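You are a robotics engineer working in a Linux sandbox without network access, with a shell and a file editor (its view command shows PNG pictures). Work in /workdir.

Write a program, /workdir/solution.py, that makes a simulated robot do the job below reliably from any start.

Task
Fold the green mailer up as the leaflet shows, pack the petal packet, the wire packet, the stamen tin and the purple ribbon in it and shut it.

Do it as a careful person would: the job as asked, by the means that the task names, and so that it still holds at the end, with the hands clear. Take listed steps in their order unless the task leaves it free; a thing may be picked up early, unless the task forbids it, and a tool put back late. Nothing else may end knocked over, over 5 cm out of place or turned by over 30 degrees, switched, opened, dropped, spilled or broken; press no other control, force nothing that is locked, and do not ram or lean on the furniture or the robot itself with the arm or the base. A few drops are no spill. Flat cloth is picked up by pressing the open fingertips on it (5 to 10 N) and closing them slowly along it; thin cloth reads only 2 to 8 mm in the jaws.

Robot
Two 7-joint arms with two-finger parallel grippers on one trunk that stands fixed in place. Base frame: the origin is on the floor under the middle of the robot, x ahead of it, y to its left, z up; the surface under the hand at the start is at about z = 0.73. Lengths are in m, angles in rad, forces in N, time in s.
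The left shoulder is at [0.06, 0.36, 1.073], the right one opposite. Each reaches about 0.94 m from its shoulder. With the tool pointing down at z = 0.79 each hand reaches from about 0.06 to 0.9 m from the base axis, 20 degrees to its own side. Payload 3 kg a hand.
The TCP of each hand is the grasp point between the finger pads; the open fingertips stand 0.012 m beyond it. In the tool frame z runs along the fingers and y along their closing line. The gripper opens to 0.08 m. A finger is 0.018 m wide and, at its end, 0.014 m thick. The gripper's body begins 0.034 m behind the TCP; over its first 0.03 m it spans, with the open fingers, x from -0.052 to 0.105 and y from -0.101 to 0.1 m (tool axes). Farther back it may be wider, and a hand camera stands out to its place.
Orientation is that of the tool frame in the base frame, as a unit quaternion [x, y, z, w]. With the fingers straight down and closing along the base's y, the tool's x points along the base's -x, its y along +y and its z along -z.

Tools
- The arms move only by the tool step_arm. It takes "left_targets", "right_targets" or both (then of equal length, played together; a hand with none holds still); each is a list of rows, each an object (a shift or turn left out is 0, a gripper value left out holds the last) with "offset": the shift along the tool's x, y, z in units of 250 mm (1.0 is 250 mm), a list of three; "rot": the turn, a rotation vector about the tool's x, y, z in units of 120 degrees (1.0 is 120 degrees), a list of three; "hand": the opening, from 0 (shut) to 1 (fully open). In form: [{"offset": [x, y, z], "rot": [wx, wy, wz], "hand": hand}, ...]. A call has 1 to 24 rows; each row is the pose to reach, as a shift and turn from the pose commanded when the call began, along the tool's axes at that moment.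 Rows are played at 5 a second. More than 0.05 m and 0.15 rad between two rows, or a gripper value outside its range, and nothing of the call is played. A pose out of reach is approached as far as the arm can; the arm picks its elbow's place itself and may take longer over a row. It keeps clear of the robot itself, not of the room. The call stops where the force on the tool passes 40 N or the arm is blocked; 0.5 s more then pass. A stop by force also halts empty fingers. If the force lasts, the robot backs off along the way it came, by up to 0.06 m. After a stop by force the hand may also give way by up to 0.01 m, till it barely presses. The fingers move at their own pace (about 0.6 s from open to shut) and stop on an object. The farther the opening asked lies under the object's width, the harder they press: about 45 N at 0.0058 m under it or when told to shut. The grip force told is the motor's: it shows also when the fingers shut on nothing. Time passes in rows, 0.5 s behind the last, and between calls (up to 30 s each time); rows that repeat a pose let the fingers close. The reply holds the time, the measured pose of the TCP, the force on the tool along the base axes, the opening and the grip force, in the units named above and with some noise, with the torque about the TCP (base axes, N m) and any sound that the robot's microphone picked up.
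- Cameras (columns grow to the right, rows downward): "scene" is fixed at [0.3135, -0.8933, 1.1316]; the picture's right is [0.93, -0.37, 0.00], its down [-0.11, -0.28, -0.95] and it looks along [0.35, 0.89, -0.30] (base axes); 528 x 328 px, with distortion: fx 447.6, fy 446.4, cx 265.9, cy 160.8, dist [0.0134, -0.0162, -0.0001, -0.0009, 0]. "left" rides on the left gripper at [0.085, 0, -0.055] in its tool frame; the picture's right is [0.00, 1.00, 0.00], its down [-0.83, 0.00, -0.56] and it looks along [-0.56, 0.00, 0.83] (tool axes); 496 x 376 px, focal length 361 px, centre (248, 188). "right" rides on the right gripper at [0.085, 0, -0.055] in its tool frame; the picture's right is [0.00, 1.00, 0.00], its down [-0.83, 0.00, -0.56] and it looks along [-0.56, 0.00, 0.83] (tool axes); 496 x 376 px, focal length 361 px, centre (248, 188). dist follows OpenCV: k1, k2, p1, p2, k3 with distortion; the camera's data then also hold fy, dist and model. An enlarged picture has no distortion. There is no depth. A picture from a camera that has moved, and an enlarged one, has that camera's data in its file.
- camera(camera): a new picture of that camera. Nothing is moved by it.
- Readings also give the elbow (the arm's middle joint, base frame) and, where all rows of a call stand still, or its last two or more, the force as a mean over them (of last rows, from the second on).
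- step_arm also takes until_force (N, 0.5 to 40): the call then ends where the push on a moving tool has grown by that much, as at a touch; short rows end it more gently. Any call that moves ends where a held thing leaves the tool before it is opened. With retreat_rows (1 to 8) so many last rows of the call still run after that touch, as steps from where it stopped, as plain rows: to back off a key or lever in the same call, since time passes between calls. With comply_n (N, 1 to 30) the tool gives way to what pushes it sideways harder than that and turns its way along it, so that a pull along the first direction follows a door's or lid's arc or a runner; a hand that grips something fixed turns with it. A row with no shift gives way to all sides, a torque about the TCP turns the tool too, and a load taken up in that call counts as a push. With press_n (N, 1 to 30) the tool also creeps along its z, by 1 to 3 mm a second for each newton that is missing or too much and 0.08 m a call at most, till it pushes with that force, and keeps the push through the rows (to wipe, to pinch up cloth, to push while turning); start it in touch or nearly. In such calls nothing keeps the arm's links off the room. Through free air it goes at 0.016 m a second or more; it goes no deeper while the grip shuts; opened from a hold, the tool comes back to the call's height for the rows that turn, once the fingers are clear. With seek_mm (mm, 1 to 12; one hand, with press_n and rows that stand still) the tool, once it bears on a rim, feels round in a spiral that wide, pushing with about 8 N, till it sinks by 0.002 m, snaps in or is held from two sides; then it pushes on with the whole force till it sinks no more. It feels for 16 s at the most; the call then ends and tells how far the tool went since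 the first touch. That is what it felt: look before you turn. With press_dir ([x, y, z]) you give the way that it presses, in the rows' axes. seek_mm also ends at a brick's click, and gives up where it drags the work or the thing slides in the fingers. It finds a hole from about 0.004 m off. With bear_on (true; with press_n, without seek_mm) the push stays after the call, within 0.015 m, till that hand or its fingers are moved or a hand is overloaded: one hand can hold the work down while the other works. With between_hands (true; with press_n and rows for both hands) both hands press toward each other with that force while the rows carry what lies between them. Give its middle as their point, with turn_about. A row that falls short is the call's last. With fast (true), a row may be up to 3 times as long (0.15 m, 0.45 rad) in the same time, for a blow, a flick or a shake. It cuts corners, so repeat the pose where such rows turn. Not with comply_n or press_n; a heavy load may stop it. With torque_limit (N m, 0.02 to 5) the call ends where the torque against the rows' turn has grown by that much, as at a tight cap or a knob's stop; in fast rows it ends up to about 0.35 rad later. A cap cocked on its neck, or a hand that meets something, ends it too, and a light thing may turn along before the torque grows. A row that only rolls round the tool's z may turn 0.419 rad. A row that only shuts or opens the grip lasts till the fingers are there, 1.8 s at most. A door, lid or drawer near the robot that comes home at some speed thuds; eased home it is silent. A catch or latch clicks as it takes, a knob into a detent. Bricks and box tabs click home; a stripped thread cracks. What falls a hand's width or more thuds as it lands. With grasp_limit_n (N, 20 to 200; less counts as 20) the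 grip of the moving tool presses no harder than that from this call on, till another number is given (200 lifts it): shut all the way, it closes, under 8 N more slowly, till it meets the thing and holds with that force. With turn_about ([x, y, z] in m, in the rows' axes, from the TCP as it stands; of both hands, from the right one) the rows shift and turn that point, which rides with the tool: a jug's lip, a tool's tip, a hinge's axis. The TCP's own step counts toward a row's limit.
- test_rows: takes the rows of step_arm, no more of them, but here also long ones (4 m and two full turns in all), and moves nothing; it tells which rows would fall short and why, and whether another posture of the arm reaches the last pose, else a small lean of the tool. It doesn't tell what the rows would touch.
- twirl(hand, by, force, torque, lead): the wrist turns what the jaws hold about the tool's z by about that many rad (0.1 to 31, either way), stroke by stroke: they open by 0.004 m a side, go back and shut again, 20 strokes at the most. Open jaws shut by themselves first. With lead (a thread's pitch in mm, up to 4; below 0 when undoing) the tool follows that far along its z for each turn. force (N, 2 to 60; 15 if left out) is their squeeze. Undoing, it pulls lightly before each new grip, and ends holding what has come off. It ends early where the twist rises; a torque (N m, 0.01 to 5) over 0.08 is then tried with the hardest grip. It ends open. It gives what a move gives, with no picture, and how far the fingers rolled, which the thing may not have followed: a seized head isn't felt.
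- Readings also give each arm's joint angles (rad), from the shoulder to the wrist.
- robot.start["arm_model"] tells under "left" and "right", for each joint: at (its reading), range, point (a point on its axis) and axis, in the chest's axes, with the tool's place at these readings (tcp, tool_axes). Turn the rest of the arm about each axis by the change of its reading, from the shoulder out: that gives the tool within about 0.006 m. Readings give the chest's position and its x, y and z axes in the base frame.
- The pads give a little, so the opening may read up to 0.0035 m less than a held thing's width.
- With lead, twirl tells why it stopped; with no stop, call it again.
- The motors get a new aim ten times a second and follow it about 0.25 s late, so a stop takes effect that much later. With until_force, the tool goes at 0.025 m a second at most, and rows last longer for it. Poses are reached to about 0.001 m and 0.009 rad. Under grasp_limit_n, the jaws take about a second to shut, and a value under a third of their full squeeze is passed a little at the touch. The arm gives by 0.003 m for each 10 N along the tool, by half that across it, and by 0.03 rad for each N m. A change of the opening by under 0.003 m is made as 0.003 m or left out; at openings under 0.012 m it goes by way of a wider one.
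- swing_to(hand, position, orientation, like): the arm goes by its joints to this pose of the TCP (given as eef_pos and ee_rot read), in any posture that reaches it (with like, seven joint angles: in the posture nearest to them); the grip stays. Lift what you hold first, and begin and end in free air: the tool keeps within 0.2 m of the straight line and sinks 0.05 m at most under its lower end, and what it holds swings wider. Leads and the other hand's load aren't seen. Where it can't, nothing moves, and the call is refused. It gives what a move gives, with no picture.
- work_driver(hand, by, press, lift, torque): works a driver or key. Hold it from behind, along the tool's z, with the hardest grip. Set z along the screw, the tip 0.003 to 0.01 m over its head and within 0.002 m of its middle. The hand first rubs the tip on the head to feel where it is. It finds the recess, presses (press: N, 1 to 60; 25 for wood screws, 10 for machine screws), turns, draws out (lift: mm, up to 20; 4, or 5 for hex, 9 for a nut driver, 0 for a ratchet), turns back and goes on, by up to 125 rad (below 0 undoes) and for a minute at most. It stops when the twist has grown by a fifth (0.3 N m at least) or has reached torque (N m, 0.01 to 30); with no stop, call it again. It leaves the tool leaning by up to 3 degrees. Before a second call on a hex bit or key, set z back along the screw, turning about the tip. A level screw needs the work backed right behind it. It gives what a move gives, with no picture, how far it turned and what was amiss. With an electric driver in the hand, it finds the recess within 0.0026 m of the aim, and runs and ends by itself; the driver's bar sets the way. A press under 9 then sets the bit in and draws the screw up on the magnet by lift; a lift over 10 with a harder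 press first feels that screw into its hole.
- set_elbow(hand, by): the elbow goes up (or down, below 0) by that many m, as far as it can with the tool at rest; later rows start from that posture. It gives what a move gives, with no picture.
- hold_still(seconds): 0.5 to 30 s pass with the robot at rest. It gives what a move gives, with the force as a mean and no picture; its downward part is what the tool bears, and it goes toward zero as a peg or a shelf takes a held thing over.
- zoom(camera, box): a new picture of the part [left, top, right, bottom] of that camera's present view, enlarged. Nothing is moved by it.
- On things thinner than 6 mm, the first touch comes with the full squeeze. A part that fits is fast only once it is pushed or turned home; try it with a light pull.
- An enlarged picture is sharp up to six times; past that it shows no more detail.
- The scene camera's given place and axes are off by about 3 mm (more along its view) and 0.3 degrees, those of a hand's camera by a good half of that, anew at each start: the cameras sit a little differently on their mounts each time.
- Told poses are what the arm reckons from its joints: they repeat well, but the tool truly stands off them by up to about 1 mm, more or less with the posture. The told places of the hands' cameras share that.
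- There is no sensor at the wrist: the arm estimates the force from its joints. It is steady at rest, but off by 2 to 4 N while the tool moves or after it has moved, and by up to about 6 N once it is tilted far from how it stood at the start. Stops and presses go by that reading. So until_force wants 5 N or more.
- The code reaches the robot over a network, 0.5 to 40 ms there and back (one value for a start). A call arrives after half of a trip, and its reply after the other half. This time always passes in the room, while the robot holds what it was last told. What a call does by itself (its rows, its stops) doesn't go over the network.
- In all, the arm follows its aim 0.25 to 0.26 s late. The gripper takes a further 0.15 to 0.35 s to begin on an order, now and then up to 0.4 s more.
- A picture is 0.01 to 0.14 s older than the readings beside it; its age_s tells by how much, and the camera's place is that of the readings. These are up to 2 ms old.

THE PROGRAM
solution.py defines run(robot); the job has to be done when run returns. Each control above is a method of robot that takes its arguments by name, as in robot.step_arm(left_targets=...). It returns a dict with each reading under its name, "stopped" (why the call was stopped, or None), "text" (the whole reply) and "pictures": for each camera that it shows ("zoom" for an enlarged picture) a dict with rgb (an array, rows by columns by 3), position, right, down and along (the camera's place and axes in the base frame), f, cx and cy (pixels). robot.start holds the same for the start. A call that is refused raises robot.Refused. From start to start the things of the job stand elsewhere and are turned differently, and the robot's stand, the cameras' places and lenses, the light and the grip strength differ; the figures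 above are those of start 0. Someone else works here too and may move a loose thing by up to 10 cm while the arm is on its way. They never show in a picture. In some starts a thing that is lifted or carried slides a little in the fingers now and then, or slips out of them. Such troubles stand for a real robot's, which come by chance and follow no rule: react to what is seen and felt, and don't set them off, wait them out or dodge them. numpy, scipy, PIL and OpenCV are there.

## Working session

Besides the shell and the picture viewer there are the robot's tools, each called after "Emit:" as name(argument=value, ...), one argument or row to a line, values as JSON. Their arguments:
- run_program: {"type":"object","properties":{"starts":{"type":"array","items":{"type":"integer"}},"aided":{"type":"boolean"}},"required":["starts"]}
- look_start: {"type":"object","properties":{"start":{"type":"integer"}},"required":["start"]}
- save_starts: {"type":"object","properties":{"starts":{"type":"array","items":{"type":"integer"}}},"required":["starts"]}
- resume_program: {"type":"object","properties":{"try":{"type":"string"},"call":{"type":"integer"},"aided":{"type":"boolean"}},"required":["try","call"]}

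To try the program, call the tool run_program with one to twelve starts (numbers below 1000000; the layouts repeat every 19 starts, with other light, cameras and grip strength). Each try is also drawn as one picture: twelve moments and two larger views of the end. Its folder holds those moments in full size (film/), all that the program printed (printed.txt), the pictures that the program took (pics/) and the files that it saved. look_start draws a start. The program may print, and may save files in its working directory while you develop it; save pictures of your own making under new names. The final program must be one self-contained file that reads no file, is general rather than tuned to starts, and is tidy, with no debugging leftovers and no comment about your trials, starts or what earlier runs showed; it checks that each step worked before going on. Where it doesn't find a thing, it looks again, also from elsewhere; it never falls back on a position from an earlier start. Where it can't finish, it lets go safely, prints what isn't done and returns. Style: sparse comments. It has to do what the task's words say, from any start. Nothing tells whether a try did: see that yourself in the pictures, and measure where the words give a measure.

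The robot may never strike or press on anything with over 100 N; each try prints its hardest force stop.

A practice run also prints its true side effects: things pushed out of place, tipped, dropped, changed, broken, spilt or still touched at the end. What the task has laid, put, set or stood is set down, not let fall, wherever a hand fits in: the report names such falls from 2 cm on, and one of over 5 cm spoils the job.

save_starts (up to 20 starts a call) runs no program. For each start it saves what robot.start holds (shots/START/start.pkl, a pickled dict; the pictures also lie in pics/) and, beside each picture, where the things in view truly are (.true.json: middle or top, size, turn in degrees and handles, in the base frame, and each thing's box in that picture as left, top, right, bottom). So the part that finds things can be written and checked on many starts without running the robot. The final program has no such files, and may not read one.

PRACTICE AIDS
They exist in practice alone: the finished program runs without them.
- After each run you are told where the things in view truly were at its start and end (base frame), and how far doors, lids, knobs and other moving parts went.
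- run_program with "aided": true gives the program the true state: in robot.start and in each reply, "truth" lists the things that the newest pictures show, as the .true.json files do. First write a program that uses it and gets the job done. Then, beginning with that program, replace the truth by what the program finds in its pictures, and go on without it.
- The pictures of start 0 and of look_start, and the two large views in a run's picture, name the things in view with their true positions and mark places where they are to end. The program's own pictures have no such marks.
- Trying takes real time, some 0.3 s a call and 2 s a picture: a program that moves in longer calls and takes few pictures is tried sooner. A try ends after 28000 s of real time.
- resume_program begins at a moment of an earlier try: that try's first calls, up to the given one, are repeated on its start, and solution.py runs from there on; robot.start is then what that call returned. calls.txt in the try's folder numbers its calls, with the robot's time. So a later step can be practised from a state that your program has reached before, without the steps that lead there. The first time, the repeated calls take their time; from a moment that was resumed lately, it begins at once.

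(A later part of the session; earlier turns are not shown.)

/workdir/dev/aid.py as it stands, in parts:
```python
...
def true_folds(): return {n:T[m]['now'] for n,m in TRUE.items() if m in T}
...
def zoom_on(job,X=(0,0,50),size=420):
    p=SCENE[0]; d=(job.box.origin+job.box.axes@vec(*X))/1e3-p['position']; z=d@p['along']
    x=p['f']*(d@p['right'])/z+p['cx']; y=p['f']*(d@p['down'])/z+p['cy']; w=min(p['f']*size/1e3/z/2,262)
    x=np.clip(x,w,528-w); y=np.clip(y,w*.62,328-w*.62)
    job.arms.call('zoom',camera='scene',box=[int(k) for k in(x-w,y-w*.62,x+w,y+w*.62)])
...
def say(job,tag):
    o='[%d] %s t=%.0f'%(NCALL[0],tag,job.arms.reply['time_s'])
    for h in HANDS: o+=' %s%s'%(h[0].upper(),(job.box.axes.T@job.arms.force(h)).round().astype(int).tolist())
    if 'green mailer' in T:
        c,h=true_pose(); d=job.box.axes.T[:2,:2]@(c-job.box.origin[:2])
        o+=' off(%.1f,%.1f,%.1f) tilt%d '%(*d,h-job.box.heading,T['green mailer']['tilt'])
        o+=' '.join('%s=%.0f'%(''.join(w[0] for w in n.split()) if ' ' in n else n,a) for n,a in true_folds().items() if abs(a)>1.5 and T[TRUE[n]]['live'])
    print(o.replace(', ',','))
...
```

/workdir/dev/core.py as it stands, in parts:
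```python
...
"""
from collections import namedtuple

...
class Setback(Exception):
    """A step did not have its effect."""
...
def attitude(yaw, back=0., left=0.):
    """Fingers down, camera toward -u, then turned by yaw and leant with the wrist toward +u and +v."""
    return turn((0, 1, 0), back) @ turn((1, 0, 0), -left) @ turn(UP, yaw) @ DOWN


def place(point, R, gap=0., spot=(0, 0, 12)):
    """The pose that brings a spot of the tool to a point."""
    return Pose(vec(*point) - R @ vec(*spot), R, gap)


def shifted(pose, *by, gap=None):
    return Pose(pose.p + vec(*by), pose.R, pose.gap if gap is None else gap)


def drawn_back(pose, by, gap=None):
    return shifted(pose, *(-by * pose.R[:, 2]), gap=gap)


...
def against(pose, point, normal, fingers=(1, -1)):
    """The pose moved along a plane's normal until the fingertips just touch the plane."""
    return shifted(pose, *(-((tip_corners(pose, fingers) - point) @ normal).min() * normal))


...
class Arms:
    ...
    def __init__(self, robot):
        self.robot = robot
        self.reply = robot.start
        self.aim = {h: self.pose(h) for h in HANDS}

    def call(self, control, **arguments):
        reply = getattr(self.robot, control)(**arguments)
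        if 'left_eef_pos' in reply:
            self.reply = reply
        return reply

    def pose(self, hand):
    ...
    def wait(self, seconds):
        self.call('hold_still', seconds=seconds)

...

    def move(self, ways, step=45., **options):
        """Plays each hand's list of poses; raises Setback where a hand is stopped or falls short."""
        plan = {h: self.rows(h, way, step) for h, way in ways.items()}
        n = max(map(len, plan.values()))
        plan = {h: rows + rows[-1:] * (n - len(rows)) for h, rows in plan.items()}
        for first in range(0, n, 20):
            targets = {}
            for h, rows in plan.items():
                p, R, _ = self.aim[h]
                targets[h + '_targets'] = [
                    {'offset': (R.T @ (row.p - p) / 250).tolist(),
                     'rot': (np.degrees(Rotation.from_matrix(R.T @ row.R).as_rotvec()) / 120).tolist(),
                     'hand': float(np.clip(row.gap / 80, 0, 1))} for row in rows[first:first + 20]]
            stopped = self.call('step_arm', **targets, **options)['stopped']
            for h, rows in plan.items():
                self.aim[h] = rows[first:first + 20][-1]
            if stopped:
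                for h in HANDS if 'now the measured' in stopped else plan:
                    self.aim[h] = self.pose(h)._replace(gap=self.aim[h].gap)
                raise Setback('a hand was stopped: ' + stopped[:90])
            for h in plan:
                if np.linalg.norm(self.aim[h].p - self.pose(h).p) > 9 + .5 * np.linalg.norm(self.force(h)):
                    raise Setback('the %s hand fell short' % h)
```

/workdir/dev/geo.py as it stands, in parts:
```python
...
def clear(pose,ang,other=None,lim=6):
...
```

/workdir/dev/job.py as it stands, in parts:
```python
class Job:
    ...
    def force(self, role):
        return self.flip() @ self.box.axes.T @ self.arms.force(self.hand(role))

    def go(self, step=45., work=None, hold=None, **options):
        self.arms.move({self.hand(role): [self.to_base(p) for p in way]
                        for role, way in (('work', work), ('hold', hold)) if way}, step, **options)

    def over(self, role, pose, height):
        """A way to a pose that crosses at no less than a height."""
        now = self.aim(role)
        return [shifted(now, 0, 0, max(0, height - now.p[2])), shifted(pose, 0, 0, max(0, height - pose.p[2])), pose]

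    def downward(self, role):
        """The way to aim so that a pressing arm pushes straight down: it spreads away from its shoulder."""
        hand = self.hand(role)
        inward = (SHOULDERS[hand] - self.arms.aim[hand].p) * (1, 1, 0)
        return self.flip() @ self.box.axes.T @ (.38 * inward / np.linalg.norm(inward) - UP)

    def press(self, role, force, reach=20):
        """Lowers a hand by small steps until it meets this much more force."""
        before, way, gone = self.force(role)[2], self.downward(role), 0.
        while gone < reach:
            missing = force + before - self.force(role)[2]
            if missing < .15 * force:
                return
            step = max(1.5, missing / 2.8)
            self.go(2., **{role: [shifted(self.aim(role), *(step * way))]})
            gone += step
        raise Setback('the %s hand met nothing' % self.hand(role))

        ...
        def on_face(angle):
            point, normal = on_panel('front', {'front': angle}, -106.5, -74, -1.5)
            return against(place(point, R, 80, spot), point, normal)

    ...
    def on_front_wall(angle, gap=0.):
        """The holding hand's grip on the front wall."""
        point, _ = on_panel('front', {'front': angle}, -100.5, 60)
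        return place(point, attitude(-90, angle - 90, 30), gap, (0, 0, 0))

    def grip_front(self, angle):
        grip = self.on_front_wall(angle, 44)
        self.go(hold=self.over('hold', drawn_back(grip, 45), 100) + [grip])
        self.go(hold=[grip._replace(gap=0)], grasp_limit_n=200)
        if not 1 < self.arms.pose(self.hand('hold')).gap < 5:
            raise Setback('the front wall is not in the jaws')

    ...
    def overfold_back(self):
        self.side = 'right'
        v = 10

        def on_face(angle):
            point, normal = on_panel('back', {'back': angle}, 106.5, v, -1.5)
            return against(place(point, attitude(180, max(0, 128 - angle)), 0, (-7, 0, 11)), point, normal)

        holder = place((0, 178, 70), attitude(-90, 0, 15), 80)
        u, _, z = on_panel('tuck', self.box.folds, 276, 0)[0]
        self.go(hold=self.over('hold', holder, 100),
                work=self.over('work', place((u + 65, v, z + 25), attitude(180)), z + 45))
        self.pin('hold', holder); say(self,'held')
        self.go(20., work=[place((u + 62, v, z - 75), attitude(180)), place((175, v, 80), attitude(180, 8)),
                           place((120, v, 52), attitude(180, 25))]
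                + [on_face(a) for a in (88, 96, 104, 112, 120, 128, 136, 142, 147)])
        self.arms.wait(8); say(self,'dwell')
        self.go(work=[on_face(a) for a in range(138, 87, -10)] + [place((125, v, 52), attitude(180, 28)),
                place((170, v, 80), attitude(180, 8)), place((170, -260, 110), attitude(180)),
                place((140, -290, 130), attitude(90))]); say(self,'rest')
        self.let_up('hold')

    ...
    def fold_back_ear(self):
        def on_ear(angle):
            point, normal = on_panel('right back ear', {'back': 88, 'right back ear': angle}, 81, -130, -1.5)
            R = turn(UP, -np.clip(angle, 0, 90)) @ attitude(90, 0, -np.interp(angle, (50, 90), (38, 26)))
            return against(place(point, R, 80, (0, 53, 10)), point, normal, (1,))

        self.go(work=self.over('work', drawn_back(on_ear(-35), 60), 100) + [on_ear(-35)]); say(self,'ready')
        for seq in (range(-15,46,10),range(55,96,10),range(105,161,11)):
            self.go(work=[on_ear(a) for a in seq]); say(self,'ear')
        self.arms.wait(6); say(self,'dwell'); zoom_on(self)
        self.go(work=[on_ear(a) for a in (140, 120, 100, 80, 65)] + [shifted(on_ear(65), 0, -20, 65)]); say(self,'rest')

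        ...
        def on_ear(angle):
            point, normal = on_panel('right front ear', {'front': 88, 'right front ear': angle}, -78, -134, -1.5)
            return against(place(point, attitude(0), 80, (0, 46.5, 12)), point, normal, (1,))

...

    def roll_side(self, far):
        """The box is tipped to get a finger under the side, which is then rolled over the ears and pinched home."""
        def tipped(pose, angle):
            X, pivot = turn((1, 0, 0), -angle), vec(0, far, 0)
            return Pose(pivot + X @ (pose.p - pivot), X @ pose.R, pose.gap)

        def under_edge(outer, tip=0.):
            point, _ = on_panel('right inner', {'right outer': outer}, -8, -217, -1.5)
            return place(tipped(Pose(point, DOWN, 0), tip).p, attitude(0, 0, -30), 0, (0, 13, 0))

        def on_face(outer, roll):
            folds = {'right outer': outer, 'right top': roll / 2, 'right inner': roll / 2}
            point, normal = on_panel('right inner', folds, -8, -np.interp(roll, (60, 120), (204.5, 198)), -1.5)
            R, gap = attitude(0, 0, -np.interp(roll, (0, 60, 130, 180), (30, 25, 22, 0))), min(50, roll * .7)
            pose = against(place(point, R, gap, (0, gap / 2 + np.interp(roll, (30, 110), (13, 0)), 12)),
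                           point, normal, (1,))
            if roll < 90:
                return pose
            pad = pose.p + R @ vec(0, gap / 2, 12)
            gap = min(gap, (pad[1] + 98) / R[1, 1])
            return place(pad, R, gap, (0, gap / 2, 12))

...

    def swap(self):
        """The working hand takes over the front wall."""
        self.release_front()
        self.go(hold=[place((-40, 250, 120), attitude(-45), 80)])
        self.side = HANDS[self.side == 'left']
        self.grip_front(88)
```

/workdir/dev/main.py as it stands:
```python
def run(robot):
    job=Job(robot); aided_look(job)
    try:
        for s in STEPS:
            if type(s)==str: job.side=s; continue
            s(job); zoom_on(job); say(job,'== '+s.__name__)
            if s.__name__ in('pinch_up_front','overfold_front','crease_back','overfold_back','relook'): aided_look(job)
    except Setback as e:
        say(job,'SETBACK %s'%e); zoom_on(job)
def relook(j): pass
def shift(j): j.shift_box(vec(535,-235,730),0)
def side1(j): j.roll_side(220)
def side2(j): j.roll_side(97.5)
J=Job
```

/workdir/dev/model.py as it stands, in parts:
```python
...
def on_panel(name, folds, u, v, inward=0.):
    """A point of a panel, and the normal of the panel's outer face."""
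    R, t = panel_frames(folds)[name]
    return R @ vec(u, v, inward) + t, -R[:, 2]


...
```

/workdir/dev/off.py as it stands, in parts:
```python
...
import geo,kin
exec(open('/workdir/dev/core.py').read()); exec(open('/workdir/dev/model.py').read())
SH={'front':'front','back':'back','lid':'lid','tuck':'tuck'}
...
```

Emit:
resume_program(
  try="037_start0",
  call=147,
  aided=true,
)

```text
start 0: the program ran to its end; ended at 293 s after 27 calls; force stops 0; side effects: parcel front is still touched; picture: runs/044_start0/film.png
truly, at the start (base frame, m): green mailer middle [0.522, -0.161, 0.731], turned -87.0 degrees; petal packet middle [0.67, 0.237, 0.745], turned 120.0 degrees; green mailer inside top [0.526, -0.161, 0.733], turned -87.0 degrees; wire packet middle [0.743, 0.28, 0.744], turned 120.0 degrees; stamen tin middle [0.741, 0.117, 0.745], turned 30.0 degrees; purple ribbon middle [0.814, 0.16, 0.745], turned -150.0 degrees; green mailer right back ear middle [0.613, -0.273, 0.731], turned to 0.0 degrees (shut 90.0, open 0.0); green mailer right lid wing middle [0.698, -0.257, 0.731], turned to 0.0 degrees (shut 90.0, open 0.0); green mailer back wall middle [0.608, -0.156, 0.731], turned to -0.0 degrees (shut 90.0, open 0.0); green mailer right outer wall middle [0.529, -0.286, 0.731], turned to -0.0 degrees (shut 90.0, open 0.0); green mailer lid middle [0.691, -0.151, 0.731], turned to -0.0 degrees (shut 90.0, open 0.0); green mailer right wall top middle [0.531, -0.318, 0.731], turned to 0.0 degrees (shut 90.0, open 0.0); green mailer right inner wall middle [0.533, -0.35, 0.731], turned to 0.0 degrees (shut 90.0, open 0.0); green mailer tuck flap middle [0.771, -0.146, 0.731], turned to -0.0 degrees (shut 90.0, open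 0.0); green mailer right front ear middle [0.445, -0.283, 0.731], turned to -0.0 degrees (shut 90.0, open 0.0); green mailer left lid wing middle [0.686, -0.045, 0.731], turned to 0.0 degrees (shut 90.0, open 0.0)
truly, at the end (base frame, m): green mailer middle [0.535, -0.236, 0.732], turned -90.0 degrees; green mailer inside top [0.539, -0.236, 0.733], turned -90.0 degrees; purple ribbon middle [0.814, 0.16, 0.745], turned -150.0 degrees; green mailer left wall top middle [0.535, -0.143, 0.791], turned to 80.4 degrees (shut 90.0, open 0.0); green mailer right front ear middle [0.503, -0.33, 0.76], turned to 86.3 degrees (shut 90.0, open 0.0); green mailer left inner wall middle [0.535, -0.147, 0.763], turned to 98.8 degrees (shut 90.0, open 0.0); green mailer left outer wall middle [0.535, -0.14, 0.761], turned to 89.6 degrees (shut 90.0, open 0.0); green mailer front wall middle [0.478, -0.236, 0.76], turned to 88.2 degrees (shut 90.0, open 0.0); green mailer left front ear middle [0.502, -0.143, 0.76], turned to 89.5 degrees (shut 90.0, open 0.0); green mailer right back ear middle [0.568, -0.327, 0.761], turned to 91.9 degrees (shut 90.0, open 0.0); green mailer right outer wall middle [0.536, -0.361, 0.732], turned to 0.7 degrees (shut 90.0, open 0.0); green mailer lid middle [0.595, -0.236, 0.845], turned to 0.3 degrees (shut 90.0, open 0.0); green mailer right wall top middle [0.536, -0.393, 0.733], turned to 1.2 degrees (shut 90.0, open 0.0); green mailer back wall middle [0.593, -0.236, 0.761], turned to 87.8 degrees (shut 90.0, open 0.0); green mailer right lid wing middle [0.595, -0.342, 0.846], turned to 0.7 degrees (shut 90.0, open 0.0); green mailer right inner wall middle [0.536, -0.425, 0.734], turned to 1.2 degrees (shut 90.0, open 0.0)
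truly, parts that move: green mailer right back ear turns from 90 (shut) to 0 (open) degrees: 0 at the start, 0 to 91.9 on the way, 91.9 at the end; green mailer right lid wing turns from 90 (shut) to 0 (open) degrees: 0 at the start, 0 to 0.7 on the way, 0.7 at the end; green mailer back wall turns from 90 (shut) to 0 (open) degrees: -0 at the start, -0 to 87.8 on the way, 87.8 at the end; green mailer right outer wall turns from 90 (shut) to 0 (open) degrees: -0 at the start, -0 to 0.9 on the way, 0.7 at the end; green mailer lid turns from 90 (shut) to 0 (open) degrees: -0 at the start, -0 to 0.5 on the way, 0.3 at the end; green mailer right wall top turns from 90 (shut) to 0 (open) degrees: 0 at the start, 0 to 1.2 on the way, 1.2 at the end; green mailer right inner wall turns from 90 (shut) to 0 (open) degrees: 0 at the start, 0 to 1.3 on the way, 1.2 at the end; green mailer tuck flap turns from 90 (shut) to 0 (open) degrees: -0 at the start, -0 to -0 on the way, -0 at the end
rfe=86 rbe=92
[9] eased t=274 L[-1,0,4] R[1,0,0] off(-0.3,0.2,0.1) tilt0 front=88 back=78 lfe=90 lo=90 lt=72 li=18 rfe=86 rbe=92
[10] opened t=276 L[0,-1,4] R[0,0,-1] off(-0.3,0.3,0.1) tilt0 front=88 back=79 lfe=89 lo=84 lt=78 li=18 rfe=86 rbe=92
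[11] roll 110 w56.2 t=277 L[-1,0,6] R[2,0,-2] off(-0.1,0.4,0.1) tilt0 front=88 back=80 lfe=90 lo=90 lt=68 li=41 rfe=86 rbe=92
[12] roll 130 w56.2 t=278 L[-1,-1,6] R[1,0,-2] off(-0.3,0.3,0.1) tilt0 front=88 back=80 lfe=90 lo=90 lt=70 li=59 rfe=86 rbe=92
[13] roll 150 w53.3 t=279 L[0,-3,5] R[0,1,-1] off(-0.6,0.7,0.2) tilt0 front=88 back=80 lfe=89 lo=89 lt=68 li=80 rfe=86 rbe=92
[14] roll 160 w43.4 t=280 L[0,-4,2] R[1,2,0] off(-0.6,1.1,0.3) tilt0 front=88 back=80 lfe=89 lo=89 lt=68 li=90 rfe=86 rbe=92
[15] roll 170 w31.7 t=282 L[-1,-4,2] R[1,2,-1] off(-0.7,1.4,0.3) tilt0 front=88 back=81 lfe=89 lo=89 lt=67 li=100 rfe=86 rbe=92
[16] w10.6 t=283 L[0,-2,2] R[1,1,-2] off(-0.6,0.7,0.3) tilt0 front=88 back=81 lfe=90 lo=90 lt=67 li=111 rfe=86 rbe=92
    > 17 stopped in row 1 (left hand): the held thing left the tool; the commanded pose is now the measured one
[17] stop t=284 L[0,-1,2] R[1,1,-1] off(-0.5,0.5,0.2) tilt0 front=88 back=82 lfe=90 lo=90 lt=67 li=111 rfe=86 rbe=92
[18] d3.0 w9.8 f2 z30.4 t=285 L[1,-3,3] R[0,1,0] off(-0.8,0.3,0.2) tilt0 front=88 back=82 lfe=90 lo=90 lt=67 li=112 rfe=86 rbe=92
[19] d6.0 w9.8 f1 z29.7 t=286 L[0,-2,10] R[1,1,-1] off(-0.8,0.6,0.3) tilt0 front=88 back=82 lfe=90 lo=90 lt=66 li=113 rfe=86 rbe=92
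[20] d9.0 w9.8 f1 z29.6 t=286 L[2,-3,13] R[1,0,-1] off(-0.8,0.6,0.3) tilt0 front=88 back=82 lfe=90 lo=90 lt=67 li=112 rfe=86 rbe=92
[21] d12.0 w9.8 f2 z29.3 t=287 L[2,-5,17] R[1,1,-1] off(-0.8,0.6,0.3) tilt0 front=88 back=82 lfe=90 lo=90 lt=69 li=110 rfe=86 rbe=92
[22] d15.0 w10.1 f2 z29.0 t=288 L[3,-5,22] R[1,1,-1] off(-0.7,0.7,0.2) tilt0 front=88 back=83 lfe=90 lo=90 lt=72 li=108 rfe=86 rbe=92
    > 23 heard: click, click
[23] wait t=290 L[2,-5,21] R[1,2,-2] off(-0.7,0.8,0.3) tilt0 front=88 back=86 lfe=90 lo=90 lt=81 li=99 rfe=86 rbe=92
[24] eased t=291 L[0,1,-1] R[1,-1,0] off(-0.6,-0.3,0.1) tilt1 front=88 back=88 lfe=90 lo=90 lt=81 li=99 rfe=86 rbe=92
[25] open t=292 L[0,0,1] R[0,0,0] off(-0.8,0.3,0.2) tilt0 front=88 back=88 lfe=90 lo=90 lt=80 li=99 rfe=86 rbe=92
[26] up t=293 L[-1,-1,1] R[0,0,-1] off(-0.8,0.1,0.2) tilt0 front=88 back=88 lfe=90 lo=90 lt=80 li=99 rfe=86 rbe=92
[27] == lock t=293 L[-1,-1,1] R[0,0,-1] off(-0.9,0.2,0.3) tilt0 front=88 back=88 lfe=90 lo=90 lt=80 li=99 rfe=86 rbe=92
```

```bash
cd /workdir; cut -c1-200 $(ls -d runs/*|tail -1)/printed.txt | head -12
```

```text
[1] look t=263 L[0,1,0] R[0,-1,1] off(0.0,0.0,0.0) tilt0 front=87 back=76 lfe=89 lo=84 lt=7 li=6 rfe=86 rbe=92
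[3] 60 t=264 L[1,0,3] R[0,1,0] off(-0.5,0.2,-0.0) tilt0 front=87 back=76 lfe=90 lo=90 lt=47 li=14 rfe=86 rbe=92
[4] 90 t=266 L[-1,2,5] R[1,0,-1] off(-0.5,-0.1,-0.1) tilt0 front=88 back=77 lfe=90 lo=90 lt=67 li=22 rfe=86 rbe=92
[7] pressed [ -8.1 -73.4  75.6] t=269 L[2,-1,23] R[1,-1,0] off(-0.6,-0.2,-0.1) tilt0 front=88 back=77 lfe=90 lo=90 lt=72 li=20 rfe=86 rbe=92
[8] dwell t=273 L[1,0,23] R[1,0,-1] off(-0.9,-0.1,0.0) tilt0 front=88 back=78 lfe=90 lo=90 lt=73 li=18 rfe=86 rbe=92
[9] eased t=274 L[-1,0,4] R[1,0,0] off(-0.3,0.2,0.1) tilt0 front=88 back=78 lfe=90 lo=90 lt=72 li=18 rfe=86 rbe=92
[10] opened t=276 L[0,-1,4] R[0,0,-1] off(-0.3,0.3,0.1) tilt0 front=88 back=79 lfe=89 lo=84 lt=78 li=18 rfe=86 rbe=92
[11] roll 110 w56.2 t=277 L[-1,0,6] R[2,0,-2] off(-0.1,0.4,0.1) tilt0 front=88 back=80 lfe=90 lo=90 lt=68 li=41 rfe=86 rbe=92
[12] roll 130 w56.2 t=278 L[-1,-1,6] R[1,0,-2] off(-0.3,0.3,0.1) tilt0 front=88 back=80 lfe=90 lo=90 lt=70 li=59 rfe=86 rbe=92
[13] roll 150 w53.3 t=279 L[0,-3,5] R[0,1,-1] off(-0.6,0.7,0.2) tilt0 front=88 back=80 lfe=89 lo=89 lt=68 li=80 rfe=86 rbe=92
[14] roll 160 w43.4 t=280 L[0,-4,2] R[1,2,0] off(-0.6,1.1,0.3) tilt0 front=88 back=80 lfe=89 lo=89 lt=68 li=90 rfe=86 rbe=92
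[15] roll 170 w31.7 t=282 L[-1,-4,2] R[1,2,-1] off(-0.7,1.4,0.3) tilt0 front=88 back=81 lfe=89 lo=89 lt=67 li=100 rfe=86 rbe=92
```

```bash
cd /workdir
python3 - <<'E'
s=open('dev/job.py').read()
i=s.index("        def on_face(outer, roll):"); k=s.index("    def swap(self)")
s=s[:i]+'''        def on_face(outer):
            point, normal = on_panel('right inner', {'right outer': outer}, -8, -204.5, -1.5)
            return against(place(point, attitude(0, 0, -30), 0, (0, 13, 12)), point, normal, (1,))

        grip, tip = self.on_front_wall(88), np.degrees(70 / (217 + far))
        below = shifted(under_edge(0, tip), 0, 0, -16)
        self.go(work=self.over('work', shifted(below, 0, -25, 0), 100))
        self.go(8., hold=[tipped(grip, tip * t) for t in (.2, .4, .6, .8, 1)]); say(self,'tipped')
        self.go(10., work=[below, under_edge(0, tip)]); say(self,'under')
        steps = np.linspace(0, 1, 8)[1:]
        self.go(work=[under_edge(36 * t, tip * (1 - t)) for t in steps], hold=[tipped(grip, tip * (1 - t)) for t in steps]); say(self,'down')
        self.go(work=[under_edge(a) for a in (42, 48, 54)] + [on_face(a) for a in range(60, 91, 6)]); say(self,'up')

    def lock_side(self):
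        """The inner wall is rolled over the ears and, between the loose jaws, pressed home with the palm."""
        def rolled(roll):
            top = min(.8 * roll, 75)
            folds = {'right outer': 90, 'right top': top, 'right inner': roll - top}
            reach = np.interp(roll, (30, 90, 170), (204.5, 189, 200))
            point, normal = on_panel('right inner', folds, -8, -reach, -1.5)
            R = attitude(0, 0, -np.interp(roll, (0, 50, 110), (30, 25, 0)))
            gap = min(56, .75 * roll, 2 * point[1] + 194 if roll > 120 else 56)
            spot = (0, gap / 2 + np.interp(roll, (30, 90), (13, 0)), 12)
            return against(place(point, R, gap, spot), point, normal, (1,))

        astride = place((-8, -92.7, 19), attitude(0), 10.2)
        for seq in(range(10,61,10),(70,80,90),(100,110,120),(130,140,150),(160,170)):
            self.go(work=[rolled(a) for a in seq], slips=True); say(self,'roll %d'%seq[-1])
        self.go(work=[astride], slips=True); say(self,'astride')
        self.arms.sounds.clear()
        self.press('work', 25, slips=True); say(self,'pressed')
        for _ in range(12):
            if 'click' in self.arms.sounds:
                break
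            self.arms.wait(1); say(self,'wait')
        self.go(work=[astride], slips=True)
        self.go(work=[astride._replace(gap=30)])
        self.go(work=[shifted(astride, 0, 0, 70, gap=30)])

'''+s[k:]
s=s.replace("def roll_side(self, far):","def raise_side(self, far):")
s=s.replace("def press(self, role, force, reach=20):","def press(self, role, force, reach=20, **options):").replace("*(step * way))]})","*(step * way))]}, **options)")
open('dev/job.py','w').write(s)
s=open('dev/core.py').read()
s=s.replace("""        self.reply = robot.start
""","""        self.reply = robot.start
        self.sounds = []
""").replace("""            self.reply = reply
        return reply""","""            self.reply = reply
            self.sounds += re.findall('click|thud', ''.join(re.findall('heard: .*', reply['text'])))
        return reply""").replace("from collections","import re\nfrom collections")
s=s.replace("def move(self, ways, step=45., **options):","def move(self, ways, step=45., slips=False, **options):")
s=s.replace("""        for first in range(0, n, 20):
""","""        first = 0
        while first < n:
""").replace("""                raise Setback('a hand was stopped: ' + stopped[:90])
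""","""                if slips and 'held thing left' in stopped:
                    first += int(re.search(r'row (\\d+)', stopped)[1]) - 1
                    slips += 1
                    if slips < 6:
                        continue
                raise Setback('a hand was stopped: ' + stopped[:90])
""").replace("""                    raise Setback('the %s hand fell short' % h)
""","""                    raise Setback('the %s hand fell short' % h)
            first += 20
""")
open('dev/core.py','w').write(s)
s=open('dev/main.py').read().replace('roll_side','raise_side')
s+='''def top(j): zoom_on(j,(0,100*(1 if j.side=='left' else -1),70),150)
'''
open('dev/main.py','w').write(s)
E
dev/b "'left',top,J.lock_side,J.swap,top,side2,top,J.lock_side,J.release_front"
```

```text
(no output)
```

Emit:
resume_program(
  try="037_start0",
  call=147,
  aided=true,
)

```text
start 0: the program ran to its end; ended at 305 s after 35 calls; force stops 1, the hardest at 40 N; side effects: none; picture: runs/045_start0/film.png
truly, at the start (base frame, m): green mailer middle [0.522, -0.161, 0.731], turned -87.0 degrees; petal packet middle [0.67, 0.237, 0.745], turned 120.0 degrees; green mailer inside top [0.526, -0.161, 0.733], turned -87.0 degrees; wire packet middle [0.743, 0.28, 0.744], turned 120.0 degrees; stamen tin middle [0.741, 0.117, 0.745], turned 30.0 degrees; purple ribbon middle [0.814, 0.16, 0.745], turned -150.0 degrees; green mailer right back ear middle [0.613, -0.273, 0.731], turned to 0.0 degrees (shut 90.0, open 0.0); green mailer right lid wing middle [0.698, -0.257, 0.731], turned to 0.0 degrees (shut 90.0, open 0.0); green mailer back wall middle [0.608, -0.156, 0.731], turned to -0.0 degrees (shut 90.0, open 0.0); green mailer right outer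 wall middle [0.529, -0.286, 0.731], turned to -0.0 degrees (shut 90.0, open 0.0); green mailer lid middle [0.691, -0.151, 0.731], turned to -0.0 degrees (shut 90.0, open 0.0); green mailer right wall top middle [0.531, -0.318, 0.731], turned to 0.0 degrees (shut 90.0, open 0.0); green mailer right inner wall middle [0.533, -0.35, 0.731], turned to 0.0 degrees (shut 90.0, open 0.0); green mailer tuck flap middle [0.771, -0.146, 0.731], turned to -0.0 degrees (shut 90.0, open 0.0); green mailer right front ear middle [0.445, -0.283, 0.731], turned to -0.0 degrees (shut 90.0, open 0.0); green mailer left lid wing middle [0.686, -0.045, 0.731], turned to 0.0 degrees (shut 90.0, open 0.0)
truly, at the end (base frame, m): green mailer middle [0.538, -0.231, 0.731], turned -90.0 degrees; green mailer inside top [0.542, -0.231, 0.733], turned -90.0 degrees; green mailer left front ear middle [0.503, -0.138, 0.762], turned to 88.0 degrees (shut 90.0, open 0.0); green mailer front wall middle [0.478, -0.231, 0.76], turned to 84.2 degrees (shut 90.0, open 0.0); green mailer left inner wall middle [0.537, -0.125, 0.796], turned to 70.9 degrees (shut 90.0, open 0.0); green mailer left outer wall middle [0.537, -0.117, 0.754], turned to 51.9 degrees (shut 90.0, open 0.0); green mailer left wall top middle [0.537, -0.099, 0.781], turned to 32.9 degrees (shut 90.0, open 0.0); green mailer back wall middle [0.597, -0.23, 0.761], turned to 84.2 degrees (shut 90.0, open 0.0); green mailer lid middle [0.605, -0.23, 0.844], turned to 1.2 degrees (shut 90.0, open 0.0); green mailer right inner wall middle [0.539, -0.42, 0.733], turned to 1.2 degrees (shut 90.0, open 0.0); green mailer right front ear middle [0.504, -0.325, 0.762], turned to 86.3 degrees (shut 90.0, open 0.0); green mailer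 right wall top middle [0.539, -0.388, 0.732], turned to 1.1 degrees (shut 90.0, open 0.0); green mailer right back ear middle [0.573, -0.322, 0.762], turned to 91.8 degrees (shut 90.0, open 0.0); green mailer right lid wing middle [0.605, -0.336, 0.845], turned to 0.6 degrees (shut 90.0, open 0.0); green mailer right outer wall middle [0.539, -0.356, 0.732], turned to 0.4 degrees (shut 90.0, open 0.0)
truly, parts that move: green mailer right back ear turns from 90 (shut) to 0 (open) degrees: 0 at the start, 0 to 91.9 on the way, 91.8 at the end; green mailer right lid wing turns from 90 (shut) to 0 (open) degrees: 0 at the start, 0 to 0.7 on the way, 0.6 at the end; green mailer back wall turns from 90 (shut) to 0 (open) degrees: -0 at the start, -0 to 84.5 on the way, 84.2 at the end; green mailer right outer wall turns from 90 (shut) to 0 (open) degrees: -0 at the start, -0 to 0.9 on the way, 0.4 at the end; green mailer lid turns from 90 (shut) to 0 (open) degrees: -0 at the start, -0 to 1.2 on the way, 1.2 at the end; green mailer right wall top turns from 90 (shut) to 0 (open) degrees: 0 at the start, 0 to 1.2 on the way, 1.1 at the end; green mailer right inner wall turns from 90 (shut) to 0 (open) degrees: 0 at the start, 0 to 1.3 on the way, 1.2 at the end; green mailer tuck flap turns from 90 (shut) to 0 (open) degrees: -0 at the start, -0 to -0 on the way, 0 at the end
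-2] off(-1.5,4.2,1.0) tilt0 front=88 back=77 lfe=89 lo=89 lt=50 li=104 rfe=86 rbe=92
[9] astride t=271 L[-2,2,16] R[2,3,-2] off(-0.7,1.4,0.3) tilt0 front=88 back=78 lfe=90 lo=90 lt=52 li=117 rfe=86 rbe=92
    > 10 stopped in row 1 (left hand): the held thing left the tool; the commanded pose is now the measured one
    > 11 stopped in row 4 (left hand): the held thing left the tool; the commanded pose is now the measured one
[14] pressed t=276 L[-2,4,38] R[3,0,0] off(-0.8,0.7,0.1) tilt0 front=88 back=81 lfe=90 lo=90 lt=59 li=120 rfe=86 rbe=92
[15] wait t=278 L[-1,3,37] R[3,-1,0] off(-0.9,0.7,0.1) tilt0 front=88 back=81 lfe=90 lo=90 lt=60 li=120 rfe=86 rbe=92
[16] wait t=279 L[1,0,36] R[2,0,1] off(-0.9,0.7,0.0) tilt0 front=88 back=81 lfe=90 lo=90 lt=60 li=119 rfe=86 rbe=92
[17] wait t=281 L[1,0,36] R[2,0,1] off(-1.0,0.7,0.1) tilt0 front=88 back=82 lfe=90 lo=90 lt=61 li=119 rfe=86 rbe=92
[18] wait t=282 L[1,0,36] R[2,0,1] off(-0.9,0.7,0.1) tilt0 front=88 back=82 lfe=90 lo=90 lt=61 li=119 rfe=86 rbe=92
[19] wait t=284 L[1,0,36] R[2,0,1] off(-0.9,0.7,0.1) tilt0 front=88 back=82 lfe=90 lo=90 lt=61 li=118 rfe=86 rbe=92
[20] wait t=285 L[1,0,36] R[1,0,1] off(-1.0,0.7,0.1) tilt0 front=88 back=82 lfe=90 lo=90 lt=61 li=118 rfe=86 rbe=92
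[21] wait t=287 L[1,0,36] R[2,0,0] off(-1.0,0.7,0.1) tilt0 front=88 back=82 lfe=90 lo=90 lt=62 li=118 rfe=86 rbe=92
[22] wait t=288 L[1,0,36] R[2,0,1] off(-1.0,0.7,0.1) tilt0 front=88 back=82 lfe=90 lo=90 lt=62 li=118 rfe=86 rbe=92
[23] wait t=290 L[1,0,36] R[2,0,1] off(-1.0,0.6,0.1) tilt0 front=88 back=82 lfe=90 lo=90 lt=62 li=118 rfe=86 rbe=92
[24] wait t=291 L[1,0,36] R[1,0,1] off(-1.0,0.6,0.1) tilt0 front=88 back=82 lfe=90 lo=90 lt=62 li=118 rfe=86 rbe=92
[25] wait t=293 L[1,0,36] R[2,0,1] off(-1.0,0.6,0.1) tilt0 front=88 back=82 lfe=90 lo=90 lt=62 li=118 rfe=86 rbe=92
[26] wait t=294 L[1,0,36] R[1,0,1] off(-1.0,0.6,0.1) tilt0 front=88 back=82 lfe=90 lo=90 lt=62 li=118 rfe=86 rbe=92
[30] == lock_side t=298 L[1,-1,0] R[0,-1,1] off(-0.4,0.4,0.1) tilt0 front=88 back=81 lfe=88 lo=52 lt=34 li=70 rfe=86 rbe=92
    > 34 stops so far: 1, the hardest at 40 N
    > 34 stopped in row 16 (left hand): the force on the tool passed its limit at 40 N (the readings are from after the stop); the commanded pose is now the me
[34] SETBACK a hand was stopped: stopped in row 16 (left hand): the force on the tool passed its limit at 40 N (the reading t=305 L[2,0,0] R[1,0,1] off(1.7,5.4,0.4) tilt0 front=84 back=84 lfe=88 lo=52 lt=33 li=71 rfe=86 rbe=92
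```

```bash
cd /workdir; cut -c1-200 $(ls -d runs/*|tail -1)/printed.txt | head -32
```

```text
[1] look t=263 L[0,1,0] R[0,-1,1] off(0.0,0.0,0.0) tilt0 front=87 back=76 lfe=89 lo=84 lt=7 li=6 rfe=86 rbe=92
[3] == top t=263 L[0,1,0] R[0,-1,1] off(0.0,0.0,0.0) tilt0 front=87 back=76 lfe=89 lo=84 lt=7 li=6 rfe=86 rbe=92
[4] roll 60 t=265 L[1,-1,2] R[0,1,0] off(-0.3,0.8,0.1) tilt0 front=87 back=76 lfe=90 lo=90 lt=48 li=13 rfe=86 rbe=92
[5] roll 90 t=266 L[-1,0,4] R[0,1,-1] off(-0.7,0.4,0.2) tilt0 front=88 back=76 lfe=89 lo=88 lt=70 li=22 rfe=86 rbe=92
[6] roll 120 t=267 L[1,0,5] R[0,0,-1] off(-0.6,0.2,0.2) tilt0 front=88 back=77 lfe=90 lo=90 lt=58 li=63 rfe=86 rbe=92
[7] roll 150 t=268 L[0,-2,6] R[1,3,-2] off(-0.7,1.3,0.3) tilt0 front=88 back=77 lfe=90 lo=90 lt=52 li=93 rfe=86 rbe=92
[8] roll 170 t=269 L[0,-7,10] R[2,7,-2] off(-1.5,4.2,1.0) tilt0 front=88 back=77 lfe=89 lo=89 lt=50 li=104 rfe=86 rbe=92
[9] astride t=271 L[-2,2,16] R[2,3,-2] off(-0.7,1.4,0.3) tilt0 front=88 back=78 lfe=90 lo=90 lt=52 li=117 rfe=86 rbe=92
    > 10 stopped in row 1 (left hand): the held thing left the tool; the commanded pose is now the measured one
    > 11 stopped in row 4 (left hand): the held thing left the tool; the commanded pose is now the measured one
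[14] pressed t=276 L[-2,4,38] R[3,0,0] off(-0.8,0.7,0.1) tilt0 front=88 back=81 lfe=90 lo=90 lt=59 li=120 rfe=86 rbe=92
[15] wait t=278 L[-1,3,37] R[3,-1,0] off(-0.9,0.7,0.1) tilt0 front=88 back=81 lfe=90 lo=90 lt=60 li=120 rfe=86 rbe=92
[16] wait t=279 L[1,0,36] R[2,0,1] off(-0.9,0.7,0.0) tilt0 front=88 back=81 lfe=90 lo=90 lt=60 li=119 rfe=86 rbe=92
[17] wait t=281 L[1,0,36] R[2,0,1] off(-1.0,0.7,0.1) tilt0 front=88 back=82 lfe=90 lo=90 lt=61 li=119 rfe=86 rbe=92
[18] wait t=282 L[1,0,36] R[2,0,1] off(-0.9,0.7,0.1) tilt0 front=88 back=82 lfe=90 lo=90 lt=61 li=119 rfe=86 rbe=92
[19] wait t=284 L[1,0,36] R[2,0,1] off(-0.9,0.7,0.1) tilt0 front=88 back=82 lfe=90 lo=90 lt=61 li=118 rfe=86 rbe=92
[20] wait t=285 L[1,0,36] R[1,0,1] off(-1.0,0.7,0.1) tilt0 front=88 back=82 lfe=90 lo=90 lt=61 li=118 rfe=86 rbe=92
[21] wait t=287 L[1,0,36] R[2,0,0] off(-1.0,0.7,0.1) tilt0 front=88 back=82 lfe=90 lo=90 lt=62 li=118 rfe=86 rbe=92
[22] wait t=288 L[1,0,36] R[2,0,1] off(-1.0,0.7,0.1) tilt0 front=88 back=82 lfe=90 lo=90 lt=62 li=118 rfe=86 rbe=92
[23] wait t=290 L[1,0,36] R[2,0,1] off(-1.0,0.6,0.1) tilt0 front=88 back=82 lfe=90 lo=90 lt=62 li=118 rfe=86 rbe=92
[24] wait t=291 L[1,0,36] R[1,0,1] off(-1.0,0.6,0.1) tilt0 front=88 back=82 lfe=90 lo=90 lt=62 li=118 rfe=86 rbe=92
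[25] wait t=293 L[1,0,36] R[2,0,1] off(-1.0,0.6,0.1) tilt0 front=88 back=82 lfe=90 lo=90 lt=62 li=118 rfe=86 rbe=92
[26] wait t=294 L[1,0,36] R[1,0,1] off(-1.0,0.6,0.1) tilt0 front=88 back=82 lfe=90 lo=90 lt=62 li=118 rfe=86 rbe=92
[30] == lock_side t=298 L[1,-1,0] R[0,-1,1] off(-0.4,0.4,0.1) tilt0 front=88 back=81 lfe=88 lo=52 lt=34 li=70 rfe=86 rbe=92
    > 34 stops so far: 1, the hardest at 40 N
    > 34 stopped in row 16 (left hand): the force on the tool passed its limit at 40 N (the readings are from after the stop); the commanded pose is now the me
[34] SETBACK a hand was stopped: stopped in row 16 (left hand): the force on the tool passed its limit at 40 N (the reading t=305 L[2,0,0] R[1,0,1] off(1.7,5.4,0.4) tilt0 front=84 back=84 lfe=88 lo=52
```

```bash
cd /workdir && python3 - <<'E'
s=open('dev/job.py').read()
s=s.replace("""        self.arms.wait(8); say(self,'dwell')
        self.go(work=[on_face(a) for a in range(138, 87, -10)]""","""        zoom_on(self,(30,0,30),200); say(self,'147')
        for a in (151,155,159,163):
            self.go(work=[on_face(a)]); say(self,str(a))
            if true_folds()['back']>151 or np.linalg.norm(self.force('work'))>25: break
        self.arms.wait(8); say(self,'dwell')
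        self.go(work=[on_face(a) for a in range(148, 87, -10)]""")
open('dev/job.py','w').write(s)
E
cat > dev/x3.py <<'E'
def watch(j):
    for i in range(3): j.arms.wait(10); say(j,'w')
E
dev/b "J.overfold_back,watch" dev/x3.py; sed -n 85,90p runs/037*/calls.txt
```

```text
85 138.7 s step_arm
86 138.8 s zoom
87 138.8 s zoom
88 141.9 s step_arm
89 142.8 s step_arm
90 144.1 s step_arm
```

Emit:
resume_program(
  try="037_start0",
  call=87,
  aided=true,
)

```text
start 0: the program ran to its end; ended at 205 s after 23 calls; force stops 0; side effects: none; picture: runs/046_start0/film.png
truly, at the start (base frame, m): green mailer middle [0.522, -0.161, 0.731], turned -87.0 degrees; petal packet middle [0.67, 0.237, 0.745], turned 120.0 degrees; green mailer inside top [0.526, -0.161, 0.733], turned -87.0 degrees; wire packet middle [0.743, 0.28, 0.744], turned 120.0 degrees; stamen tin middle [0.741, 0.117, 0.745], turned 30.0 degrees; purple ribbon middle [0.814, 0.16, 0.745], turned -150.0 degrees; green mailer right back ear middle [0.613, -0.273, 0.731], turned to 0.0 degrees (shut 90.0, open 0.0); green mailer right lid wing middle [0.698, -0.257, 0.731], turned to 0.0 degrees (shut 90.0, open 0.0); green mailer back wall middle [0.608, -0.156, 0.731], turned to -0.0 degrees (shut 90.0, open 0.0); green mailer right outer wall middle [0.529, -0.286, 0.731], turned to -0.0 degrees (shut 90.0, open 0.0); green mailer lid middle [0.691, -0.151, 0.731], turned to -0.0 degrees (shut 90.0, open 0.0); green mailer right wall top middle [0.531, -0.318, 0.731], turned to 0.0 degrees (shut 90.0, open 0.0); green mailer right inner wall middle [0.533, -0.35, 0.731], turned to 0.0 degrees (shut 90.0, open 0.0); green mailer tuck flap middle [0.771, -0.146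, 0.731], turned to -0.0 degrees (shut 90.0, open 0.0); green mailer right front ear middle [0.445, -0.283, 0.731], turned to -0.0 degrees (shut 90.0, open 0.0); green mailer left lid wing middle [0.686, -0.045, 0.731], turned to 0.0 degrees (shut 90.0, open 0.0)
truly, at the end (base frame, m): green mailer middle [0.529, -0.159, 0.732], turned -90.0 degrees; green mailer inside top [0.533, -0.159, 0.733], turned -90.0 degrees; wire packet middle [0.743, 0.28, 0.744], turned 120.0 degrees; stamen tin middle [0.741, 0.117, 0.745], turned 30.0 degrees; purple ribbon middle [0.814, 0.16, 0.745], turned -150.0 degrees; green mailer left inner wall middle [0.528, 0.031, 0.731], turned to 0.5 degrees (shut 90.0, open 0.0); green mailer left wall top middle [0.528, -0.001, 0.732], turned to -0.5 degrees (shut 90.0, open 0.0); green mailer left outer wall middle [0.529, -0.034, 0.732], turned to 0.0 degrees (shut 90.0, open 0.0); green mailer left front ear middle [0.462, -0.042, 0.757], turned to -8.7 degrees (shut 90.0, open 0.0); green mailer left lid wing middle [0.578, -0.053, 0.845], turned to 0.0 degrees (shut 90.0, open 0.0); green mailer back wall middle [0.584, -0.158, 0.761], turned to 93.6 degrees (shut 90.0, open 0.0); green mailer front wall middle [0.465, -0.159, 0.759], turned to 75.8 degrees (shut 90.0, open 0.0); green mailer lid middle [0.579, -0.158, 0.844], turned to -0.2 degrees (shut 90.0, open 0.0); green mailer right lid wing middle [0.579, -0.264, 0.845], turned to 0.2 degrees (shut 90.0, open 0.0); green mailer right back ear middle [0.597, -0.272, 0.76], turned to -31.3 degrees (shut 90.0, open 0.0); green mailer right inner wall middle [0.53, -0.348, 0.732], turned to -0.0 degrees (shut 90.0, open 0.0)
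truly, parts that move: green mailer right back ear turns from 90 (shut) to 0 (open) degrees: 0 at the start, -62.1 to 0.8 on the way, -31.3 at the end; green mailer right lid wing turns from 90 (shut) to 0 (open) degrees: 0 at the start, 0 to 0.8 on the way, 0.2 at the end; green mailer back wall turns from 90 (shut) to 0 (open) degrees: -0 at the start, -0 to 157.3 on the way, 93.6 at the end; green mailer right outer wall turns from 90 (shut) to 0 (open) degrees: -0 at the start, -0 to 0.4 on the way, 0 at the end; green mailer lid turns from 90 (shut) to 0 (open) degrees: -0 at the start, -3.7 to 1 on the way, -0.2 at the end; green mailer right wall top turns from 90 (shut) to 0 (open) degrees: 0 at the start, 0 to 0.1 on the way, 0 at the end; green mailer right inner wall turns from 90 (shut) to 0 (open) degrees: 0 at the start, 0 to 0 on the way, -0 at the end; green mailer tuck flap turns from 90 (shut) to 0 (open) degrees: -0 at the start, -0 to -0 on the way, 0 at the end
[1] look t=139 L[-1,0,0] R[0,0,0] off(0.0,0.0,0.0) tilt0 front=84 back=36 lfe=-9 rfe=-9
[6] held t=146 L[2,-2,21] R[1,-2,1] off(-0.1,-0.3,0.1) tilt0 front=84 back=36 lfe=-9
[9] 147 t=153 L[1,-1,21] R[9,0,12] off(-2.3,-0.4,-0.6) tilt0 front=84 back=140 lfe=-9 lbe=-4 rbe=-4
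[10] 151 t=154 L[1,-2,22] R[10,0,14] off(-2.4,-0.4,-0.6) tilt0 front=84 back=142 lfe=-9 lbe=-9 rbe=-9
[11] 155 t=155 L[1,-2,22] R[10,0,17] off(-2.3,-0.4,-0.5) tilt0 front=84 back=144 lfe=-9 lbe=-14 rbe=-14
[12] 159 t=155 L[1,-2,21] R[10,-1,20] off(-2.3,-0.4,-0.6) tilt0 front=84 back=146 lfe=-9 lbe=-20 rbe=-20
[13] 163 t=156 L[1,-2,21] R[8,-2,25] off(-2.4,-0.4,-0.6) tilt0 front=84 back=148 lfe=-9 lbe=-25 rbe=-25
[14] dwell t=165 L[1,-1,22] R[3,-1,12] off(-2.3,-0.4,-0.6) tilt0 front=76 back=157 lid=-4 lfe=-9 lbe=-62 rbe=-62
[16] rest t=173 L[2,-1,21] R[0,-1,0] off(-2.2,-0.3,-0.4) tilt0 front=76 back=94 lfe=-9 lbe=-31 rbe=-31
[18] == overfold_back t=174 L[1,1,-1] R[1,-1,0] off(-2.0,0.0,-0.3) tilt0 front=76 back=94 lfe=-9 rbe=-31
[19] look t=174 L[1,1,-1] R[1,-1,0] off(0.0,0.0,0.0) tilt0 front=76 back=94 lfe=-9 rbe=-31
[20] w t=184 L[0,1,-1] R[1,-1,0] off(0.0,0.0,0.0) tilt0 front=76 back=94 lfe=-9 rbe=-31
[21] w t=195 L[0,1,-1] R[1,-1,0] off(0.0,0.0,0.0) tilt0 front=76 back=94 lfe=-9 rbe=-31
[22] w t=205 L[0,1,-1] R[1,-1,0] off(0.0,0.0,0.0) tilt0 front=76 back=94 lfe=-9 rbe=-31
[23] == watch t=205 L[0,1,-1] R[1,-1,0] off(0.0,0.0,0.0) tilt0 front=76 back=94 lfe=-9 rbe=-31
```

```bash
cd /workdir
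python3 - <<'E'
s=open('dev/job.py').read()
i=s.index("        zoom_on(self,(30,0,30),200)"); k=s.index("        self.arms.wait(8); say(self,'dwell')\n        self.go(work=[on_face(a) for a in range(148")
s=s[:i]+s[k:]
s=s.replace("128, 136, 142, 147)])","128, 136, 142, 147, 151, 154, 157, 160)])")
s=s.replace("""    def downward(self, role):""","""    def around(self, role, pose, height=100):
        \"\"\"A way to a pose on which the hand turns well in front of the raised lid.\"\"\"
        way = self.over(role, pose, height)
        return way[:1] + [shifted(p, min(0, -72 - p.p[0]), 0, 0) for p in way[:2]] + way[1:]

    def downward(self, role):""")
s=s.replace("self.go(hold=self.over('hold', drawn_back(grip, 45), 100) + [grip])","self.go(hold=self.around('hold', drawn_back(grip, 45)) + [grip])")
s=s.replace("self.go(hold=[place((-40, 250, 120), attitude(-45), 80)])","self.go(hold=[place((-72, 250, 120), attitude(-45), 80)])")
s=s.replace("drawn_back(on_ear(-35), 60), 100) + [on_ear(-35)])","drawn_back(on_ear(-45), 60), 100) + [on_ear(-45)])").replace("range(-15,46,10)","range(-35,46,10)")
s=s.replace("{'back': 88, 'right back ear': angle}, 81, -130, -1.5)","{'back': 90, 'right back ear': angle}, 81,\n                                     np.interp(angle, (-45, -10), (-137, -130)), -1.5)")
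s=s.replace("; zoom_on(self)","")
s=s.replace("""        self.press('work', 25, slips=True); say(self,'pressed')
        for _ in range(12):""","""        self.press('work', 20, slips=True); say(self,'pressed')
        for _ in range(5):""").replace("astride = place((-8, -92.7, 19)","astride = place((-8, -92.7, 22)")
s=s.replace("""        self.go(work=[astride], slips=True)
        self.go(work=[astride._replace(gap=30)])""","""        if 'click' not in self.arms.sounds:
            raise Setback('the tabs did not click')
        self.go(work=[astride], slips=True)
        self.go(work=[astride._replace(gap=30)])""")
open('dev/job.py','w').write(s)
E
dev/b "J.overfold_back,shift,J.fold_back_ear,J.fold_front_ear,J.swap,J.fold_back_ear,J.fold_front_ear,side1,top,J.lock_side,J.swap,side2,top,J.lock_side,J.release_front"
```

```text
(no output)
```

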